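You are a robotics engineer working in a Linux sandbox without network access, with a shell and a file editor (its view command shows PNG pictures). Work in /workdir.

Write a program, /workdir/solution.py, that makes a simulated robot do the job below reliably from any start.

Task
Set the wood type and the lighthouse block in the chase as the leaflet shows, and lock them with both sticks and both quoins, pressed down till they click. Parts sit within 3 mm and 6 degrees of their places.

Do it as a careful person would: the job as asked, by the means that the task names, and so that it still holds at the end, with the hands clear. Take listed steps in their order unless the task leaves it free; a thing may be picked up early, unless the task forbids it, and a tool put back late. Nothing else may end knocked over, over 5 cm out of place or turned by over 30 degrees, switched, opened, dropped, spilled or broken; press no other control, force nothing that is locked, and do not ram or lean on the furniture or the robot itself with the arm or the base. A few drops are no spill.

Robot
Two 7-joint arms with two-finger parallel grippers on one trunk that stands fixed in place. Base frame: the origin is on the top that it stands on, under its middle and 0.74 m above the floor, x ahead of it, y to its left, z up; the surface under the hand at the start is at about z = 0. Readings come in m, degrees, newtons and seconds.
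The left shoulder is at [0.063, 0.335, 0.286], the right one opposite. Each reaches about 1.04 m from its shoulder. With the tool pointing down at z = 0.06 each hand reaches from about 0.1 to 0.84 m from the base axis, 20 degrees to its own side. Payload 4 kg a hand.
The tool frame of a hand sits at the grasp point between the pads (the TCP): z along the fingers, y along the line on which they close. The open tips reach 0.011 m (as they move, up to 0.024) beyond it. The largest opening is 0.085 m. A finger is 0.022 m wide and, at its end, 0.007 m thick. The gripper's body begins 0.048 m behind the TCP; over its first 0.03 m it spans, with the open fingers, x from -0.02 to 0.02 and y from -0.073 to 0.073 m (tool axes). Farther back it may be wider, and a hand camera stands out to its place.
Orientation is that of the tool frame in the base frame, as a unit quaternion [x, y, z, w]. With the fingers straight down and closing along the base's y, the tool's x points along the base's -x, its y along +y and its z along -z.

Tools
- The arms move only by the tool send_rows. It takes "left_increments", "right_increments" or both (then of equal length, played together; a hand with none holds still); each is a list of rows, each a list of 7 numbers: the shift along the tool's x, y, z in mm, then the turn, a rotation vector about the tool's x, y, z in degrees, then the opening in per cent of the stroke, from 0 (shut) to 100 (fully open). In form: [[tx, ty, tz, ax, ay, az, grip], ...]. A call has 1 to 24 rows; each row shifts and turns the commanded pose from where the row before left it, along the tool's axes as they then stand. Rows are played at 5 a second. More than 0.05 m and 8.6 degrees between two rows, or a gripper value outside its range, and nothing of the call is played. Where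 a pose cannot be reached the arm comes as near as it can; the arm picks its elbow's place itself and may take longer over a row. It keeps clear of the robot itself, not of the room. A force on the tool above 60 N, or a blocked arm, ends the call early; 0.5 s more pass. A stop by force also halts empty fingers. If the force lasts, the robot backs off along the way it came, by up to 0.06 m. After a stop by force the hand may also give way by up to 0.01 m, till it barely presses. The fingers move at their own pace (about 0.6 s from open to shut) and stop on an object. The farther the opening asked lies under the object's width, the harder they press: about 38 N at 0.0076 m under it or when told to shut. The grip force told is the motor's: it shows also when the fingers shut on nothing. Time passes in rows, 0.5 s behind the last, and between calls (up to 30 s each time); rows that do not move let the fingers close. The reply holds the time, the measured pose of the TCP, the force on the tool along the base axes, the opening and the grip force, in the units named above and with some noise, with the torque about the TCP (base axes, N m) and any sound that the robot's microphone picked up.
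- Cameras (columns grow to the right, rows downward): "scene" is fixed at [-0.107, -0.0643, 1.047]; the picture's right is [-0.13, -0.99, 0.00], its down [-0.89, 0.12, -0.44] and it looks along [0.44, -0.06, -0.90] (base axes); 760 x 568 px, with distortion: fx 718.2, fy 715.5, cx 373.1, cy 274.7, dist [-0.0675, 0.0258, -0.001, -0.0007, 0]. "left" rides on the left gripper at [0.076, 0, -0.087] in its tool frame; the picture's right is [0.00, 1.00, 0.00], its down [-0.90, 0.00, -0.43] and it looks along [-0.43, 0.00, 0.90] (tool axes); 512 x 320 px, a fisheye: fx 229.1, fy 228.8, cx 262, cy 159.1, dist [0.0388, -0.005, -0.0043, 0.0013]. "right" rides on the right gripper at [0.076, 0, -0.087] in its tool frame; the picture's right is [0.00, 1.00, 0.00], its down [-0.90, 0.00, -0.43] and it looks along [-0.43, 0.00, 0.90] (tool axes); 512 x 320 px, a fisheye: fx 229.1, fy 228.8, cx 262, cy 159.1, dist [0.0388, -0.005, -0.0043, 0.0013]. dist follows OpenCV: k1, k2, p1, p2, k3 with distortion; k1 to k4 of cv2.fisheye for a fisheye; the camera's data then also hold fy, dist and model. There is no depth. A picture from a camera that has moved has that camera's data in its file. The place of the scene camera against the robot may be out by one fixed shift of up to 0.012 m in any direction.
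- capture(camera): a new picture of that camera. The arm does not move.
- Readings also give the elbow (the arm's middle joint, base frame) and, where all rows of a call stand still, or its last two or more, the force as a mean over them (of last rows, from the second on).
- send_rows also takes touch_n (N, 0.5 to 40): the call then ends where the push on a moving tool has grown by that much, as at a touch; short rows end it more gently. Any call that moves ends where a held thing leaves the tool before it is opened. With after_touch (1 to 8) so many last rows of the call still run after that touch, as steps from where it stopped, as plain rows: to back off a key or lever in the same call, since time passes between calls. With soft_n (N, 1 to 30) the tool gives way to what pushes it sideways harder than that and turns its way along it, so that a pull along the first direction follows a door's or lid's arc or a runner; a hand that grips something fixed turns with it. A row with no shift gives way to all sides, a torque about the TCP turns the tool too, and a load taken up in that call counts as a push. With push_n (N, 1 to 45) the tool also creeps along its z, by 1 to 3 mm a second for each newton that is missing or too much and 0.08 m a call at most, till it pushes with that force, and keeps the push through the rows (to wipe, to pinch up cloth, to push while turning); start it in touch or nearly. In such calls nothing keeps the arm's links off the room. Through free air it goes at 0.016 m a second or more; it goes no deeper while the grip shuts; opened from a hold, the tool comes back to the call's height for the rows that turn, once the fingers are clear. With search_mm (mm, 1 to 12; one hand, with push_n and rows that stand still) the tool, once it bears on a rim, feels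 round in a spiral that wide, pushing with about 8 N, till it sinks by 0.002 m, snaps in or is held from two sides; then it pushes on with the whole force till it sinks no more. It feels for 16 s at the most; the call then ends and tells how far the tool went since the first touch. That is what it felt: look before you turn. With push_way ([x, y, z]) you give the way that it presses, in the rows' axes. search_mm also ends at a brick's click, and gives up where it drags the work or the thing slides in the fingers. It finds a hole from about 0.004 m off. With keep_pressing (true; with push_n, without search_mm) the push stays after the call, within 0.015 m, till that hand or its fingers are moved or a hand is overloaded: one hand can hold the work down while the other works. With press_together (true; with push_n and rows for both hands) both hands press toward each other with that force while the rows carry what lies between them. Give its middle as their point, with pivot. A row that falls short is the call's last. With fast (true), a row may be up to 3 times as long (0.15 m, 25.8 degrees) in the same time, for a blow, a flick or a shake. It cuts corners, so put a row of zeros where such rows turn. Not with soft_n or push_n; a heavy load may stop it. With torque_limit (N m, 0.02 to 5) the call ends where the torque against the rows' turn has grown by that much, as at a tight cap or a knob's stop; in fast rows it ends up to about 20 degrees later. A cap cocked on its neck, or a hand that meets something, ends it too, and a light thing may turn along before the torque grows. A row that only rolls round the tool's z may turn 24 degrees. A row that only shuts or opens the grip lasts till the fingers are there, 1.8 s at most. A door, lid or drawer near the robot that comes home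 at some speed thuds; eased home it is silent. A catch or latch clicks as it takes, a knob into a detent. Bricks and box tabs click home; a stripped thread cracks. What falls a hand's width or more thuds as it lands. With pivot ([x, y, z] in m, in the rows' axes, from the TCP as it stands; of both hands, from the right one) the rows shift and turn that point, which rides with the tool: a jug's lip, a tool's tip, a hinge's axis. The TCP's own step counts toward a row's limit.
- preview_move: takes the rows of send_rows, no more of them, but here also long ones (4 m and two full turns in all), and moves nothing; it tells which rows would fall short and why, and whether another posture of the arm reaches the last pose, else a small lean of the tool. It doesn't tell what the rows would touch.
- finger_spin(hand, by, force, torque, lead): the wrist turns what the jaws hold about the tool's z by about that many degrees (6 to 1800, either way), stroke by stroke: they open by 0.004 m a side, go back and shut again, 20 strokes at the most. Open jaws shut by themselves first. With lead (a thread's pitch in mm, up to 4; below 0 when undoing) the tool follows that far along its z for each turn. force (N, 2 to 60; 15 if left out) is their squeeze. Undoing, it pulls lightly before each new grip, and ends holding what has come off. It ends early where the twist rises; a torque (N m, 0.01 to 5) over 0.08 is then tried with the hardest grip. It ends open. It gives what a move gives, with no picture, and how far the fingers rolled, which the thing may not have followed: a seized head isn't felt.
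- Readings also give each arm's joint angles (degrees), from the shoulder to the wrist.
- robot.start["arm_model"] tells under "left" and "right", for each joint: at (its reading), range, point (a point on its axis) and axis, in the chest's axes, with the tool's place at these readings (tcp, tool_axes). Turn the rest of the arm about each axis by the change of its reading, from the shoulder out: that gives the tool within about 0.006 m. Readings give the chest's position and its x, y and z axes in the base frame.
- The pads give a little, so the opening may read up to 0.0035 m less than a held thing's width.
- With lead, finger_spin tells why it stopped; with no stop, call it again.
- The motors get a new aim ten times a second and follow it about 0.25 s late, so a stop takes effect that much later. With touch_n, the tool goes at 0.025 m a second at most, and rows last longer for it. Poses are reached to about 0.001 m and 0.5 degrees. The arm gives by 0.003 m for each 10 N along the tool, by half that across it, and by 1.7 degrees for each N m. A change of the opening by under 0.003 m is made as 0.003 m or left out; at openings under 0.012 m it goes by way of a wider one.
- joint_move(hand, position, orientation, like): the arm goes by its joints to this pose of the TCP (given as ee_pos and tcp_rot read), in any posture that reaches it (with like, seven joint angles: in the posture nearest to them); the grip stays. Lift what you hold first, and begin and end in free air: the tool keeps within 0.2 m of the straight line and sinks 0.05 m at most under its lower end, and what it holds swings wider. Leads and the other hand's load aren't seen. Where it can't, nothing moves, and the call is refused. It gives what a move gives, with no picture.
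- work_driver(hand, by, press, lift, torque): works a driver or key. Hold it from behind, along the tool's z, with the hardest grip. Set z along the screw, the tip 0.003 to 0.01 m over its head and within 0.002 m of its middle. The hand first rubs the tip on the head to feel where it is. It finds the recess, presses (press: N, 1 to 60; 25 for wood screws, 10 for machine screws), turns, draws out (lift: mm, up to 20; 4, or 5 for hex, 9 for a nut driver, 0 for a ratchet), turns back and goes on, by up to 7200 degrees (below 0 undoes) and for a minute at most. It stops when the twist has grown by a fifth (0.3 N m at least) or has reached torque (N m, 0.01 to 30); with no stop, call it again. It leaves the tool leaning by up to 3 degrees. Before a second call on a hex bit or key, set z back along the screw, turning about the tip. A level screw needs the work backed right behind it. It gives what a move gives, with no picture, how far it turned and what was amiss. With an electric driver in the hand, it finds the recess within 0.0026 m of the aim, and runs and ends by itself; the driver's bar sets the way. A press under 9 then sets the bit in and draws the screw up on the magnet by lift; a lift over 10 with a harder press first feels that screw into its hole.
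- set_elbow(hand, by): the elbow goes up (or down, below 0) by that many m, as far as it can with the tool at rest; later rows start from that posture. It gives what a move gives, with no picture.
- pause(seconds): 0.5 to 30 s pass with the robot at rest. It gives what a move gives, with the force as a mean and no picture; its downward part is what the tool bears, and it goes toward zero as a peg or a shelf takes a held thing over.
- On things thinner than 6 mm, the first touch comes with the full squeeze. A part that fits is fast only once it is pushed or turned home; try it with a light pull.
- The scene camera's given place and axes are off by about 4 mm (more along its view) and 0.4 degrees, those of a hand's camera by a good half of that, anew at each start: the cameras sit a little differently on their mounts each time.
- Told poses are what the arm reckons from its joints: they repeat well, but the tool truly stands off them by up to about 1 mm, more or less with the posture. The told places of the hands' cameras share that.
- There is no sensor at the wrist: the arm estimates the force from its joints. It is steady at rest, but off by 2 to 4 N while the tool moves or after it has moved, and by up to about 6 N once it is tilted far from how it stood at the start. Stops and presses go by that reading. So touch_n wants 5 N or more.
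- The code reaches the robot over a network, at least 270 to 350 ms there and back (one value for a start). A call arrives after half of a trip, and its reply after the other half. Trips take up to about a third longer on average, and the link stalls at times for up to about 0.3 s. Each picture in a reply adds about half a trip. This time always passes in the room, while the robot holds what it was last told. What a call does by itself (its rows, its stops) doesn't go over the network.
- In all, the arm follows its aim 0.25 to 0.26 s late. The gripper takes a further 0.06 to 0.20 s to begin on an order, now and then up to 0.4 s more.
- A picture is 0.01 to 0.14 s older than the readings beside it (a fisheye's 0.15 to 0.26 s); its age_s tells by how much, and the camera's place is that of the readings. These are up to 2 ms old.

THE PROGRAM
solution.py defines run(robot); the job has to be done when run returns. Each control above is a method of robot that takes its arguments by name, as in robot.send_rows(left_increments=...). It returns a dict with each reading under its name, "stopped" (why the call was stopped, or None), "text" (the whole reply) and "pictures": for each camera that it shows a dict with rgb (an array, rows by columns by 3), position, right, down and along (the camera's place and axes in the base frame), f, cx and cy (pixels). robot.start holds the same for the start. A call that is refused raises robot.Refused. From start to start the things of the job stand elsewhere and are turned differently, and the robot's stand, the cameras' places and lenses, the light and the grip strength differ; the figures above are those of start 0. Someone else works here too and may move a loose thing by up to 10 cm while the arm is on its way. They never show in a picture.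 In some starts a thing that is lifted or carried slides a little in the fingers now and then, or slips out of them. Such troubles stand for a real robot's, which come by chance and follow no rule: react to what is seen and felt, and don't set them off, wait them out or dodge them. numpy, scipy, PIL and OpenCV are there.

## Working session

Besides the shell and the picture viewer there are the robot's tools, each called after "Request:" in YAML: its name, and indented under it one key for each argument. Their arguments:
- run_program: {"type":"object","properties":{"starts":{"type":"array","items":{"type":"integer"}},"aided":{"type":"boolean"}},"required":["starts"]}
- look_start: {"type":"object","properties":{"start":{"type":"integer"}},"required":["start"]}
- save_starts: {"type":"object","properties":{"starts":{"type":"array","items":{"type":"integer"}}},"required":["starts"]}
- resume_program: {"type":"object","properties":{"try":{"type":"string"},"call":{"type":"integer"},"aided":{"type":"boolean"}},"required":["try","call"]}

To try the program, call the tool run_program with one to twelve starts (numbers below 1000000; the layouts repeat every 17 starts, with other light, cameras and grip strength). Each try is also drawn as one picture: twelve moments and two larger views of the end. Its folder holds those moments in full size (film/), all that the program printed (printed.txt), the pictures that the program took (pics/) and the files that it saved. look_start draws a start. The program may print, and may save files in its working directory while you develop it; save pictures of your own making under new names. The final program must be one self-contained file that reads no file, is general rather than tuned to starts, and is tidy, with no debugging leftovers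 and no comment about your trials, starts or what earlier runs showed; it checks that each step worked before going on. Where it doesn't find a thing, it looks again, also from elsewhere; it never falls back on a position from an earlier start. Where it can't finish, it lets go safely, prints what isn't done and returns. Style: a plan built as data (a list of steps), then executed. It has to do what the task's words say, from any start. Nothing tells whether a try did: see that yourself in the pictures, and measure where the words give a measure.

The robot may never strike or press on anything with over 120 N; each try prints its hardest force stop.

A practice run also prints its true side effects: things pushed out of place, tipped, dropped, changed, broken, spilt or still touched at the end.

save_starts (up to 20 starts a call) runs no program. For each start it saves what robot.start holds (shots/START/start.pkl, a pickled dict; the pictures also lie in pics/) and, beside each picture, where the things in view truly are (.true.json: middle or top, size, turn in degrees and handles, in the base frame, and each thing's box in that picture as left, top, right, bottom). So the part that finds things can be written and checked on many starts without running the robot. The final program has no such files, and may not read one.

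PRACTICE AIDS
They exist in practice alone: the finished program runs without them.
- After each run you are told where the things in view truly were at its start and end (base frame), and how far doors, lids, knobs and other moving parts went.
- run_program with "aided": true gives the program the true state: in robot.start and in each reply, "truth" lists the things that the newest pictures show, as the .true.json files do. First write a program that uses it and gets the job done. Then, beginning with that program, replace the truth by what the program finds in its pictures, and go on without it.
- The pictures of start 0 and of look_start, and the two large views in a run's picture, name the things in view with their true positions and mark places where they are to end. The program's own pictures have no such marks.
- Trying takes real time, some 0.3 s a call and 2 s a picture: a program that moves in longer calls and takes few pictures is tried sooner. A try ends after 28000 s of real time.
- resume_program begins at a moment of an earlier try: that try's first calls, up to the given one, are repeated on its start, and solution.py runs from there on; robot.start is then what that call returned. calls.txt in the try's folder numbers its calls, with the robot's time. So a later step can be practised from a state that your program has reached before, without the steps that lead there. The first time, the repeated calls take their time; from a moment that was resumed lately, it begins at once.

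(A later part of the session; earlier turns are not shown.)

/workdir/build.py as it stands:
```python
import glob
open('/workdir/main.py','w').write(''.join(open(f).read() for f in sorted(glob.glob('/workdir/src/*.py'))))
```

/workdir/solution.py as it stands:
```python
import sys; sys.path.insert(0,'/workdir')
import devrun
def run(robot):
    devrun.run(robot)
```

```bash
cd /workdir && cat src/h_job.py | head -290
```

```text
# ---------------------------------------------------------------------------------------------
# Doing the job
# ---------------------------------------------------------------------------------------------

SURVEY_ROWS = {"left": (400, 290, 180, 70, -40), "right": (-570, -460, -350, -240, -130)}
SURVEY_SHIFTS = ((300, 0), (270, 40), (320, -40))
HELD_FAST, SLIPPED = (0.25, 0.15, 0.2, 0.2, 0.3, 0.2), (2, 0.3, 2, 0.3, 4, 0.3)
ATTEMPTS = 18


class Job:
    def __init__(self, robot):
        self.arms = [Arm(robot, side) for side in ("left", "right")]
        self.room = Room()
        self.planner = Planner(self.room, self.arms)
        self.active = None
        self.surveys = 0
        self.doubted = None

    # Moving about

    def make_room(self, arm):
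        """Park the other arm, if it is out."""
        if self.active not in (None, arm):
            self.travel(self.active, self.active.park)
        self.active = arm

    def travel(self, arm, goal, rest=0):
        """Take an arm to a pose in free air."""
        self.make_room(arm)
        if abs(arm.joints[2]) > 20 and not arm.held and arm.pose[2, 3] > 200:
            arm.unfold(arm.aim)
        with self.trying(arm, goal):
            path = self.planner.route(arm, goal)
            if path is None:
                raise Setback(f"the {arm.side} arm has no free route")
            arm.move(path, rest=rest)

    @contextmanager
    def trying(self, arm, tool):
        """Remember a pose at which an arm fails, so that the next try is a different one."""
        try:
            yield
        except Setback:
            self.planner.failures.append((arm, tool))
            raise

    def creep(self, arm, path, force, step=4.0):
        """Move slowly where something may be in the way."""
        if arm.follow(path, step=step, angle=1.5, touch_n=force) or gap(arm.pose, path[-1])[0] > 3.5:
            raise Setback(f"something is in the way of the {arm.side} hand")

    def feel(self, arm, goal, way, path=(), leads=(3.0, 6.0), early=3.5):
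        """Aim a little beyond a pose and let the arm's give take up the rest. Returns how far beyond it got."""
        for lead in leads:
            stopped = arm.follow([*path, moved(goal, lead * way)], step=3.0, angle=1.5, touch_n=17)
            beyond, path = (arm.pose[:3, 3] - goal[:3, 3]) @ way, ()
            if beyond < -early or stopped and (beyond > lead - 1.5 or "left the tool" in stopped):
                raise Setback(f"something is in the way of the {arm.side} hand")
            if beyond < lead - 1.5:
                return beyond
        raise Setback(f"the {arm.side} hand did not meet what it felt for")

    def look_from(self, arm, tool):
        self.travel(arm, tool, rest=3)
        return arm.look()

    def nearest_arm(self, point):
        return min(self.arms, key=lambda arm: length(point - arm.shoulder) - 150 * (arm is self.active))

    # Finding things

    def unfold(self):
        """Raise both hands and bring the arms into their working posture."""
        for arm in self.arms:
            arm.move([moved(arm.aim, (-30, 0, 40)), frame(arm.aim[:3, :3], (340, 330 * arm.outward, 360))])
            arm.unfold(arm.park)

    def first_survey(self):
        """Look the table over from high up and calibrate both cameras on the chase."""
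        x, along = SURVEY_SHIFTS[self.surveys % len(SURVEY_SHIFTS)]
        self.surveys += 1
        views = []
        for arm in self.arms:
            self.make_room(arm)
            own = []
            for y in SURVEY_ROWS[arm.side]:
                arm.move(arm.swing(arm.aim, looking_at((x, y + along, 0), 295, 90 * arm.outward, 14)), rest=2)
                own.append(arm.look())
            arm.camera.balance(own)
            arm.move(arm.swing(arm.aim, arm.park))
            self.active = None
            views += own
        self.find_furniture(views)
        for arm in self.arms[::-1]:
            self.calibrate_camera(arm)
        self.find_furniture(views, with_chase=False)
        self.find_loose(views)

    def find_furniture(self, views, with_chase=True):
        room = self.room
        evidence, plan = Evidence(views), Plan(views, TABLE_LOW, TABLE_HIGH, 12.0, 5.0)
        room.easel = [Box.spanning((-240, -152, -200), (240, 155, 2), evidence.find_leaflet(plan).pose)]
        boards = []
        for board in evidence.find_flat(BOARD, plan, 3):
            if board.score > 0.08 and not any(board.overlaps(other) for other in boards):
                boards.append(board)
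        room.boards = [Box.spanning(-BOARD.half - 40 * Z, BOARD.half, board.pose) for board in boards]
        room.clutter.carve(views, room.easel + ROBOT_BODY)
        if with_chase:
            room.chase = self.find_chase(views, plan)[1]

    def calibrate_camera(self, arm):
        room, views = self.room, []
        for wrist, distance in ((-140, 185), (-70, 230), (0, 185), (70, 230), (140, 185)):
            tool = self.planner.viewpoint(arm, room.chase[None, :3, 3], distance, views[-1:], wrist=wrist)
            views.append(self.look_from(arm, tool))
        _, guess = max((self.measure_chase(views, room.chase @ variant) for variant in CHASE_LOOKALIKES),
                       key=lambda one: one[0])
        arm.camera.mount = np.eye(4)
        room.chase = calibrate(arm.camera, CHASE_EDGES, guess, views, CHASE_WALLS)
        if self.measure_chase(views, room.chase)[0] < 0.6:
            raise Setback("the chase is not where it was")

    def wanted(self):
        return [kind for kind in PARTS if kind not in self.room.seated]

    def find_loose(self, views):
        evidence = self.room.evidence(views)
        found = evidence.find_parts(self.wanted(), evidence.spots(TABLE_LOW, TABLE_HIGH))
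        if self.room.seated:
            found = evidence.find_parts(self.wanted(), self.room.spots_on_forme(self.room.chase[:3, 3], 200), found)
        self.room.loose = {one.kind: one for one in found}

    def survey(self):
        """Look the table over again, each time from somewhat different places."""
        x, along = SURVEY_SHIFTS[self.surveys % len(SURVEY_SHIFTS)]
        self.surveys += 1
        views = []
        for arm in sorted(self.arms, key=lambda arm: arm is not self.active):
            for y in SURVEY_ROWS[arm.side]:
                views.append(self.look_from(arm, self.planner.viewpoint(arm, np.array([(x, y + along, 0)]), 280)))
        self.find_furniture(views, with_chase=False)
        self.track_chase(views)
        self.find_loose(views)

    def measure_chase(self, views, guess, hiding=()):
        """The chase fitted from a guess: how well the pictures agree with it, and its pose."""
        contents = placed(guess, self.room.contents())
        pose = fit(CHASE_EDGES, moved(guess, (0, 0, -guess[2, 3])), views, (6, 6, 0.1, 0.02, 0.02, 10),
                   (7, 5, 3, 2, 2), [*hiding, *contents], CHASE_WALLS)
        return edge_support(CHASE_EDGES, pose, views, [*hiding, *self.room.forme(pose)]), pose

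    def find_chase(self, views, plan, hiding=()):
        evidence = Evidence(views, hiding)
        guesses = [one.pose @ shift(z=-WALL / 2) for one in plan.guesses(CHASE, np.eye(4), 2, base=0)]
        return max((self.measure_chase(evidence.views_of(guess, 4), guess @ variant, hiding)
                    for guess in guesses for variant in CHASE_LOOKALIKES), key=lambda one: one[0])

    def track_chase(self, views, hiding=()):
        """Measure the chase anew; it may have been shifted."""
        centre = self.room.chase[:2, 3]
        support, pose = self.measure_chase(views, self.room.chase, hiding)
        if support < 0.55:
            found = self.find_chase(views, Plan(views, centre - 260, centre + 260, 12.0, 5.0, hiding), hiding)
            support, pose = found if found[0] > support + 0.05 else (support, pose)
        if support < 0.36:
            raise Setback("the chase cannot be made out")
        self.room.chase = pose

    def review(self, views, kind, centre):
        """Bring the beliefs about a part and its neighbours up to date from close pictures."""
        room, evidence = self.room, self.room.evidence(views, depth=5)
        sure, unsure = [], []
        for one in room.loose.values():
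            shown = max(view.sees(one.outline).mean() for view in views)
            if one.kind is kind:
                one = evidence.polish(evidence.sight(kind, one.pose))
            elif length(one.centre - centre) < 130 and shown > 0.8:
                if evidence.sight(one.kind, one.pose).score < min(0.6 * one.score, LIKELY):
                    continue
            plain = not one.kind.figure or not turns_needed(one.kind, one.pose)
            (sure if plain and one.score > (CERTAIN if one.kind is kind else LIKELY) else unsure).append(one)
        near = [one for one in unsure if length(one.centre - centre) < 130 and one.kind is not kind]
        found = evidence.find_parts(self.wanted(), evidence.spots(centre[:2] - 130, centre[:2] + 130), sure + near)
        if len(views) > 1 and not any(one.kind is kind and one.score > LIKELY for one in found):
            others = [one for one in found if one.kind is not kind]
            found += evidence.find_parts([kind], room.spots_on_forme(centre, 90), others)
        room.loose = {}
        for one in best_first(found + unsure):
            if one.kind not in room.loose and one.score > DOUBTFUL and not any(
                    one.overlaps(other) for other in room.loose.values()):
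                room.loose[one.kind] = one

    def inspect(self, kind):
        """Look closely at where a part is believed to be, till its pose is plain."""
        prior, views = self.room.loose[kind], []
        arm = self.nearest_arm(prior.centre)
        for side in (1, 0, -1, 1, -1):
            sideways = kind.has_face and turns_needed(kind, prior.pose) > 0
            flank = prior.pose[:3, 2 if abs(prior.pose[2, 2]) < 0.7 else 0]
            facing = side * flank if side and (sideways or len(views) > 1) else None
            tool = self.planner.viewpoint(arm, prior.outline, 150 + 0.9 * kind.half.max(), views, facing)
            views.append(self.look_from(arm, tool))
            if self.room.beside_chase(prior.centre) < 10:
                with suppress(Setback):
                    self.track_chase(views, [prior.box])
            self.review(views, kind, prior.centre)
            one = self.room.loose.get(kind)
            if one is None:
                if len(views) > 2:
                    return None
                continue
            as_thought = length(one.centre - prior.centre) < 4 and lean_of(one.pose) < 1 and not sideways
            if one.score > CERTAIN and (as_thought or len(views) > 1):
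                break
            prior = one
        if one is None or one.score < FAINT:
            self.room.loose.pop(kind, None)
        return self.room.loose.get(kind)

    def locate(self, kind):
        for _ in range(3):
            if kind not in self.room.loose:
                self.survey()
            sighting = kind in self.room.loose and self.inspect(kind)
            if sighting:
                return sighting
        raise Setback(f"the {kind.name} is nowhere to be seen")

    # Taking and putting down

    def pick(self, arm, sighting, grasp):
        """Look once more from above the part, then take it. Where that picture is poor and a second
        inspection has found the part unmoved, the inspection counts."""
        kind = sighting.kind
        arm.opening = grasp.opening
        view = self.look_from(arm, sighting.pose @ grasp.tool @ shift(z=-HOVER))
        seen = self.room.evidence([view]).sight(kind, sighting.pose, LEVEL, (6, 4, 2, 2))
        if seen.score > min(0.5 * sighting.score, LIKELY):
            pose = seen.pose
        elif self.doubted and self.doubted.kind is kind and length(self.doubted.centre - sighting.centre) < 3:
            pose = sighting.pose
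        else:
            self.doubted = sighting
            raise Setback(f"the {kind.name} does not seem to lie as it did")
        tool = pose @ grasp.tool
        with self.trying(arm, tool):
            self.creep(arm, [tool @ shift(z=-HOVER + 8), tool], 10, step=5)
            arm.fingers(0)
            if abs(arm.width - grasp.width + 1) > 4.5:
                arm.fingers(max(grasp.opening, arm.width + 8))
                raise Setback(f"the fingers did not close on the {kind.name}")
        grip = inverse(arm.pose) @ pose
        grip[:3, :3] = rotation_of(np.cross(grip[:3, :3] @ grasp.tool[:3, 1], Y)) @ grip[:3, :3]
        grip[1, 3] = 0
        arm.held = kind, grip
        self.room.loose.pop(kind)
        arm.move([moved(arm.aim, (0, 0, 10)), moved(arm.aim, (0, 0, 45))], step=15)

    def check_grip(self, arm, view):
        """Measure how the part sits in the fingers, as it may have slid."""
        kind, grip = arm.held
        evidence = Evidence([view])

        def sight(guess, sigma):
            return evidence.sight(kind, view.tool @ guess, sigma, (5, 3, 2, 2), axes=view.tool[:3, :3])

        best = sight(grip, HELD_FAST)
        if best.score < 0.5:
            pad = shift(z=tip_reach(arm.width) - 5)
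            tries = [sight(shift(x, 0, z) @ pad @ turn(Y, tilt) @ inverse(pad) @ grip, SLIPPED)
                     for x, z, tilt in itertools.product((-6, 0, 6), (0, 5), (-30, -18, -8, 0, 8, 18, 30))]
            slid = max(tries, key=lambda one: one.score * (1 - np.dot(gap(one.pose, best.pose), (0.015, 0.004))))
            best = slid if slid.score > max(1.4 * best.score, 0.36) else best
        arm.held = kind, inverse(view.tool) @ best.pose
        return Box(best.pose, kind.half + 3)

    def let_go(self, arm, spare):
        kind, grip = arm.held
        self.room.loose[kind] = Sighting(kind, arm.pose @ grip, CERTAIN)
        arm.held = None
        arm.fingers(np.abs(grip[1, :3]) @ kind.size + spare)

    def put_down(self, arm, step):
        """Put the held part on free ground, as nearly face up as the grasp allows."""
        kind, grip = arm.held
        width = kind.size[np.abs(grip[1, :3]).argmax()]
```

```bash
cd /workdir && cat src/h_job.py | tail -n +291; cat src/g_steps.py
```

```text
        grasp = Grasp(inverse(grip), width, width + 10, margin=-1.0)
        places = (self.planner.resting_place(arm, step, grasp, stance, arm.aim[:3, 3])
                  for _, stance in stances_for(kind, grasp))
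        pose = next((pose for pose in places if pose is not None), None)
        if pose is None:
            return self.set_aside(arm)
        tool = pose @ grasp.tool
        self.travel(arm, moved(tool, (0, 0, 35)))
        with self.trying(arm, tool):
            height = -self.feel(arm, tool, -Z, leads=(3.0, 6.5, 10.0, 14.0), early=25)
            arm.move([moved(tool, (0, 0, height + 0.3))])
        self.let_go(arm, 10)
        self.planner.rests.append(self.room.loose[kind])
        arm.move([arm.aim @ shift(z=-HOVER)], step=12)

    def set_aside(self, arm):
        """Lower whatever the hand holds on to free ground, just as it hangs, and let go."""
        kind, _ = arm.held
        spots, _ = self.planner.free_spots(kind)
        tools = [frame(arm.aim[:3, :3], spot + 20 * Z) for spot in sorted(
            spots, key=lambda spot: length(spot - arm.aim[:3, 3]))]
        tool = next((tool for tool in tools if arm.reaches([moved(tool, (0, 0, 70)), tool])), None)
        if tool is not None:
            self.travel(arm, moved(tool, (0, 0, 70)))
        arm.follow([moved(arm.aim, (0, 0, 15 - arm.aim[2, 3]))], step=3, touch_n=7)
        self.let_go(arm, 12)
        arm.move([arm.aim @ shift(z=-HOVER)], step=12)

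    # Working in the chase

    def tool_for(self, step, grip, pose):
        """The tool pose for a pose of the held part in the chase, raised a little if the fingers need it."""
        forme = self.room.forme() + self.room.ground()
        tool, fingers = self.room.chase @ pose @ inverse(grip), finger_points(step.across @ step.kind.size + 1)
        raised = [moved(tool, (0, 0, lift)) for lift in np.arange(0, 2.6, 0.5)]
        return next((tool for tool, room in zip(raised, clearance(raised, fingers, forme)) if room > 0.6), None)

    def can_insert(self, arm, step):
        """Whether the held part can go straight in; its grip is then restated the right way round."""
        kind, held = arm.held
        for grip in (held @ flip for flip in kind.symmetries):
            if (grip[2, 2] < -0.985 and abs(grip[1, :3] @ step.across) > 0.99
                    and pad_area(kind, inverse(grip), step.across @ kind.size) >= 40
                    and self.planner.can_set(arm, step, grip)
                    and all(self.tool_for(step, grip, pose) is not None for pose in step.entry())):
                arm.held = kind, grip
                return True
        return False

    def insert(self, arm, step):
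        kind, poses = step.kind, step.entry()
        hover = moved(self.tool_for(step, arm.held[1], poses[0]), (0, 0, 22))
        view = self.look_from(arm, hover)
        self.track_chase([view], [self.check_grip(arm, view)])
        if not self.can_insert(arm, step) or gap(self.tool_for(step, arm.held[1], poses[0]), hover)[0] > 32:
            raise Setback(f"the {kind.name} or the chase has shifted")
        arm.move([self.tool_for(step, arm.held[1], poses[0])], step=12, rest=1)
        path = []
        for move, pose in zip(step.way_in[1:], poses[1:]):
            grip = arm.held[1]
            tool = self.tool_for(step, grip, pose)
            if tool is None:
                raise Setback(f"the {kind.name} sits too deep in the fingers")
            if move.feel is None:
                path.append(tool)
                continue
            way = (self.room.chase @ kind.place)[:3, :3] @ move.feel
            error = self.feel(arm, self.room.chase @ pose @ inverse(grip), way, path, (3.0, 6.0, 9.0),
                              9.0 if move.feel[2] else 3.5)
            arm.held, path = (kind, moved(grip, -error * way @ arm.pose[:3, :3])), []
        self.creep(arm, path, 17, step=2)
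        self.let_go(arm, 4 if step.finish == "push" else 6)
        arm.move([moved(arm.aim, (0, 0, 20)), moved(arm.aim, (0, 0, 45))], step=(5, 13))

    def into_chase(self, arm, opening, sides, tips):
        found = self.planner.fingertip_path(arm, self.room.chase, opening, sides, tips)
        if found is None:
            raise Setback("no hand reaches into the chase there")
        return found

    def shove(self, arm, kind, pose, way):
        """Push a part that stands in the chase along -X or Y to its place, with the fingers' edges."""
        opening = 13.0 if way[0] else 0.0
        line = pose[:3, 3] * (1 - np.abs(way) - Z)
        start = line + ((apply(pose, kind.corners) @ way).min() - FINGER_HALF_WIDTH - 4) * way
        end = line + ((apply(kind.place, kind.corners) @ way).min() - FINGER_HALF_WIDTH) * way
        forme = self.room.forme()
        for height in (FLOOR + 3, WALL + 2):
            tips = [start + 48 * Z, start + height * Z, end + height * Z,
                    end - 4 * way + height * Z, end - 6 * way + 48 * Z]
            hand, path = self.into_chase(arm, opening, 0 if way[0] else 90, tips)
            if clearance(path, finger_points(opening), forme).min() > 1:
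                break
        else:
            raise Setback(f"there is no room to push the {kind.name}")
        hand.opening = opening
        self.travel(hand, path[0], rest=2)
        self.creep(hand, [path[1]], 9, step=5)
        self.feel(hand, path[2], self.room.chase[:3, :3] @ way)
        hand.move([path[3], path[3], path[4]], step=(2, 2, 13))

    def press(self, arm, step):
        """Press a stick down, or a quoin till it clicks, with the shut fingertips. Returns whether it went home."""
        kind, heights = step.kind, []
        top, to_click = FLOOR + kind.size[2], step.finish == "click"
        for share in (0, -0.4, 0.4) if to_click else (-0.6, 0.6) if kind is LONG_STICK else (0,):
            x, y, _ = apply(kind.place, (share * kind.half[0], -1 if to_click else -2.5, 0))
            arm, (above, below) = self.into_chase(
                arm, 0, yaw_of(kind.place), [(x, y, top + 28), (x, y, top - 3)])
            arm.opening, clicks = 0, arm.clicks
            self.travel(arm, above, rest=2)
            arm.follow([below], step=2, touch_n=8)
            arm.stay(10, push_n=45 if to_click else 25)
            heights.append(self.room.in_chase(arm.pose)[2, 3] - tip_reach(0) - top)
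            arm.aim = moved(arm.pose, (0, 0, -max(0, arm.force[2]) / STIFFNESS))
            arm.move([above], step=15, rest=2)
            if to_click and arm.clicks > clicks:
                self.room.locked.append(kind)
                return True
        return not to_click and np.abs(heights).max() < 2.2

    def misplacement(self, kind, pose):
        """How far a part is from its place: the offset along the chase's axes, and the angle."""
        pose = min((self.room.in_chase(pose @ flip) for flip in kind.symmetries),
                   key=lambda pose: gap(pose, kind.place)[1])
        return pose[:3, 3] - kind.place[:3, 3], gap(pose, kind.place)[1]

    def is_home(self, arm, kind):
        """Look into the chase, from up to three sides, and see whether a part stands at its place."""
        room, views = self.room, []
        for _ in range(3):
            place = Sighting(kind, room.chase @ kind.place)
            views.append(self.look_from(arm, self.planner.viewpoint(arm, place.outline, 165, views)))
            self.track_chase(views, [Box(place.pose, kind.half + 2)])
            for some in (views[-1:], views):
                seen = room.evidence(some, kind).sight(kind, room.chase @ kind.place, LEVEL)
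                offset, angle = self.misplacement(kind, seen.pose)
                if seen.score > LIKELY and (np.abs(offset) < (1.7, 2.3, 2)).all() and angle < 3:
                    return True
        return False

    def settle(self, arm, step, pose):
        """Push or press a part that stands in the chase to its place, and check it."""
        kind = step.kind
        if step.finish == "push":
            pose = self.room.in_chase(pose)
            if pose[1, 3] < kind.place[1, 3] - 3:
                self.shove(arm, kind, pose, Y)
                pose[1, 3] = kind.place[1, 3]
            self.shove(arm, kind, pose, -X)
        elif kind not in self.room.locked and not self.press(arm, step):
            raise Setback(f"the {kind.name} does not go home")
        self.room.loose[kind] = Sighting(kind, self.room.chase @ kind.place, CERTAIN)
        if self.is_home(self.active, kind):
            self.room.seated.append(kind)
            del self.room.loose[kind]

    def nearly_home(self, step, pose):
        offset, angle = self.misplacement(step.kind, pose)
        if step.finish == "push":
            return -2.5 < offset[0] < 45 and -20 < offset[1] < 2.5 and abs(offset[2]) < 2.5 and angle < 25
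        return length(offset[:2]) < 2 and offset[2] < 6 and angle < 3

    # The steps

    def set_free(self, step, sighting):
        """Push a hemmed-in part into the open, or else take a neighbour away."""
        push = self.planner.nudging(self.active, step, sighting.pose)
        if push:
            arm, path = push
            arm.opening = 0
            self.travel(arm, path[0], rest=2)
            with self.trying(arm, path[0]):
                self.creep(arm, path[1:3], 9, step=5)
            arm.move(path[3:], step=(4, 15))
            sighting.pose = moved(sighting.pose, path[3][:3, 3] - path[1][:3, 3])
            return
        for kind in self.room.neighbours(sighting):
            neighbour = kind in self.room.loose and self.inspect(kind)
            hold = neighbour and self.planner.staging(STEP_OF[kind], neighbour.pose)
            if hold:
                return self.pick(hold[0], neighbour, hold[1])
        raise Setback(f"no hand can get at the {step.kind.name}")

    def advance(self, step):
        """Do the next thing that brings a part nearer to being set."""
        arm = next((arm for arm in self.arms if arm.held), None)
        if arm is None:
            sighting = self.locate(step.kind)
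            if self.nearly_home(step, sighting.pose):
                return self.settle(self.active, step, sighting.pose)
            hold = self.planner.hold(step, sighting.pose)
            if hold is None:
                return self.set_free(step, sighting)
            arm, grasp = hold
            self.pick(arm, sighting, grasp)
        if arm.held[0] is step.kind and self.can_insert(arm, step):
            self.insert(arm, step)
            self.settle(arm, step, self.room.loose[step.kind].pose)
        else:
            self.put_down(arm, STEP_OF[arm.held[0]])

    def recover(self):
        """After a setback, lift the working hand clear and see whether it still holds its part."""
        arm = self.active
        if arm is None:
            return
        if arm.held:
            kind, grip = arm.held
            arm.stay(3)
            if arm.width < kind.size.min() - 6:
                below = arm.pose @ grip
                self.room.loose[kind] = Sighting(kind, moved(below, (0, 0, 15 - below[2, 3])), 0.0)
                arm.held = None
        lag = arm.pose[:3, 3] - arm.aim[:3, 3]
        eased = moved(arm.aim, lag + 2 * unit(lag) * (length(lag) > 1.5))
        arm.follow([eased, eased, moved(eased, (0, 0, np.clip(95 - eased[2, 3], 10, 60)))], step=10, rest=2)

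    def persist(self, action, attempts):
        """Repeat an action till it reports success, recovering from setbacks. Returns whether it did."""
        for _ in range(attempts):
            try:
                if action() is not False:
                    return True
            except Setback as setback:
                print(f"Setback: {setback}.")
                with suppress(Setback):
                    self.recover()
        return False

    def do(self, step):
        def advance():
            self.advance(step)
            return step.kind in self.room.seated

        return self.persist(advance, ATTEMPTS)

    def withdraw(self):
        """Put down whatever is still held and take the hands away."""
        for arm in self.arms:
            if arm.held:
                self.set_aside(arm)
        if self.active and self.room.chase is not None:
            self.travel(self.active, self.active.park)


def run(robot):
    job = Job(robot)
    if job.persist(job.unfold, 2) and job.persist(job.first_survey, 4):
        for step in PLAN:
            if not job.do(step):
                break
    job.persist(job.withdraw, 3)
    undone = [step.kind.name for step in PLAN if step.kind not in job.room.seated]
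    print("Not done: " + ", ".join(undone) + "." if undone else "The forme is set and locked.")


# ---------------------------------------------------------------------------------------------
# The plan
# ---------------------------------------------------------------------------------------------

@dataclass
class Move:
    """A pose on a part's way in: an offset from its place in its own axes, and a tilt about the foot
    of its left end. With "feel", the part goes on in that direction till it touches."""
    offset: tuple
    tilt: float = 0.0
    feel: np.ndarray = None


@dataclass
class Step:
    """How one part goes in.

    The fingers close along the part's axis "across", with their tips one of "depths" under its top.
    "finish" is what the fingertips do once they have let go.
    """
    kind: Kind
    across: np.ndarray
    depths: tuple
    way_in: list
    finish: str

    def grasps(self):
        reach = self.kind.half[:2] @ (1 - self.across[:2])
        return [replace(grasp_of(self.kind, side * self.across, -Z, 0, aside * reach, depth - self.kind.half[2], spare),
                        cost=0.5 * rank + (spare < 10) + 2 * abs(aside))
                for side in (1, -1) for rank, depth in enumerate(self.depths) for spare in (14, 7)
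                for aside in ((0, -0.3, 0.3, -0.6, 0.6) if reach > 40 else (0,))]

    def entry(self):
        """The poses of the part on its way in, in the chase's frame."""
        foot = shift(-self.kind.half[0], 0, -self.kind.half[2])
        return [self.kind.place @ shift(*move.offset) @ foot @ turn(Y, -move.tilt) @ inverse(foot)
                for move in self.way_in]


def type_step(kind, depths, aside, slack):
    """Type is stood a finger's room to the right of its place, lined up, and then pushed home."""
    return Step(kind, X, depths, [
        Move((aside, -3.5, 27)), Move((aside, -3.5, 0), feel=-Z), Move((aside, -3.5, 1.2)),
        Move((aside, 0, 1.2), feel=Y), Move((aside, -slack, 0.8))], "push")


def lock_step(kind, depth, meets, leans, last_height, finish):
    """A stick or quoin is rested on the rim, led up till it meets its neighbour, dipped in at one end
    and levelled, while it leans on the neighbour and on the wall at that end."""
    rim, tilt = WALL - FLOOR, np.degrees(7 / kind.size[0])
    return Step(kind, Y, (depth,), [
        Move((5, -6, 27)), Move((5, -6, rim), feel=-Z), Move((5, -6, rim + 1.8)),
        Move((5, meets, rim + 1.8), feel=Y), Move((5, leans, rim + 1.8)), Move((5, leans, rim - 4), tilt),
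        Move((0, leans, rim - 4), tilt, feel=-X), Move((-2, leans, rim - 4), tilt), Move((-2, leans, rim - 4)),
        Move((-0.7, 0.3, last_height))], finish)


PLAN = [
    *(type_step(kind, (18, 14, 11), 16.5, 0) for kind in (LETTER_W, LETTER_O, LETTER_L)),
    *(type_step(kind, (18, 14, 11), 16.5, 1.3) for kind in (LETTER_E, LETTER_D, LETTER_I, LETTER_T)),
    type_step(LIGHTHOUSE, (7,), 12.5, 0.5),
    lock_step(LONG_STICK, 5, 0, 1, 10.5, "press"),
    lock_step(SHORT_STICK, 5, 0, 1, 10.5, "press"),
    lock_step(LONG_QUOIN, 8, 1.7, 0.5, 8, "click"),
    lock_step(SHORT_QUOIN, 8, 1.7, 0.5, 8, "click"),
]
STEP_OF = {step.kind: step for step in PLAN}
```

```bash
cd /workdir && cp solution.py dev_solution.py && python build.py && cp main.py solution.py && python -c "import solution" && head -30 main.py
```

```text
"""Set wood type and a lighthouse block in a chase and lock the forme with sticks and quoins.

Lengths are in millimetres, angles in degrees, poses are 4 x 4 matrices in the base frame.
"""
import itertools
from contextlib import contextmanager, suppress
from dataclasses import dataclass, field, replace
from functools import cache, cached_property

import cv2
import numpy as np
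from scipy import fft, ndimage
from scipy.spatial.transform import Rotation


# ---------------------------------------------------------------------------------------------
# Geometry
# ---------------------------------------------------------------------------------------------

X, Y, Z = np.eye(3)


def frame(rotation=None, origin=(0, 0, 0)):
    pose = np.eye(4)
    if rotation is not None:
        pose[:3, :3] = rotation
    pose[:3, 3] = origin
    return pose
```

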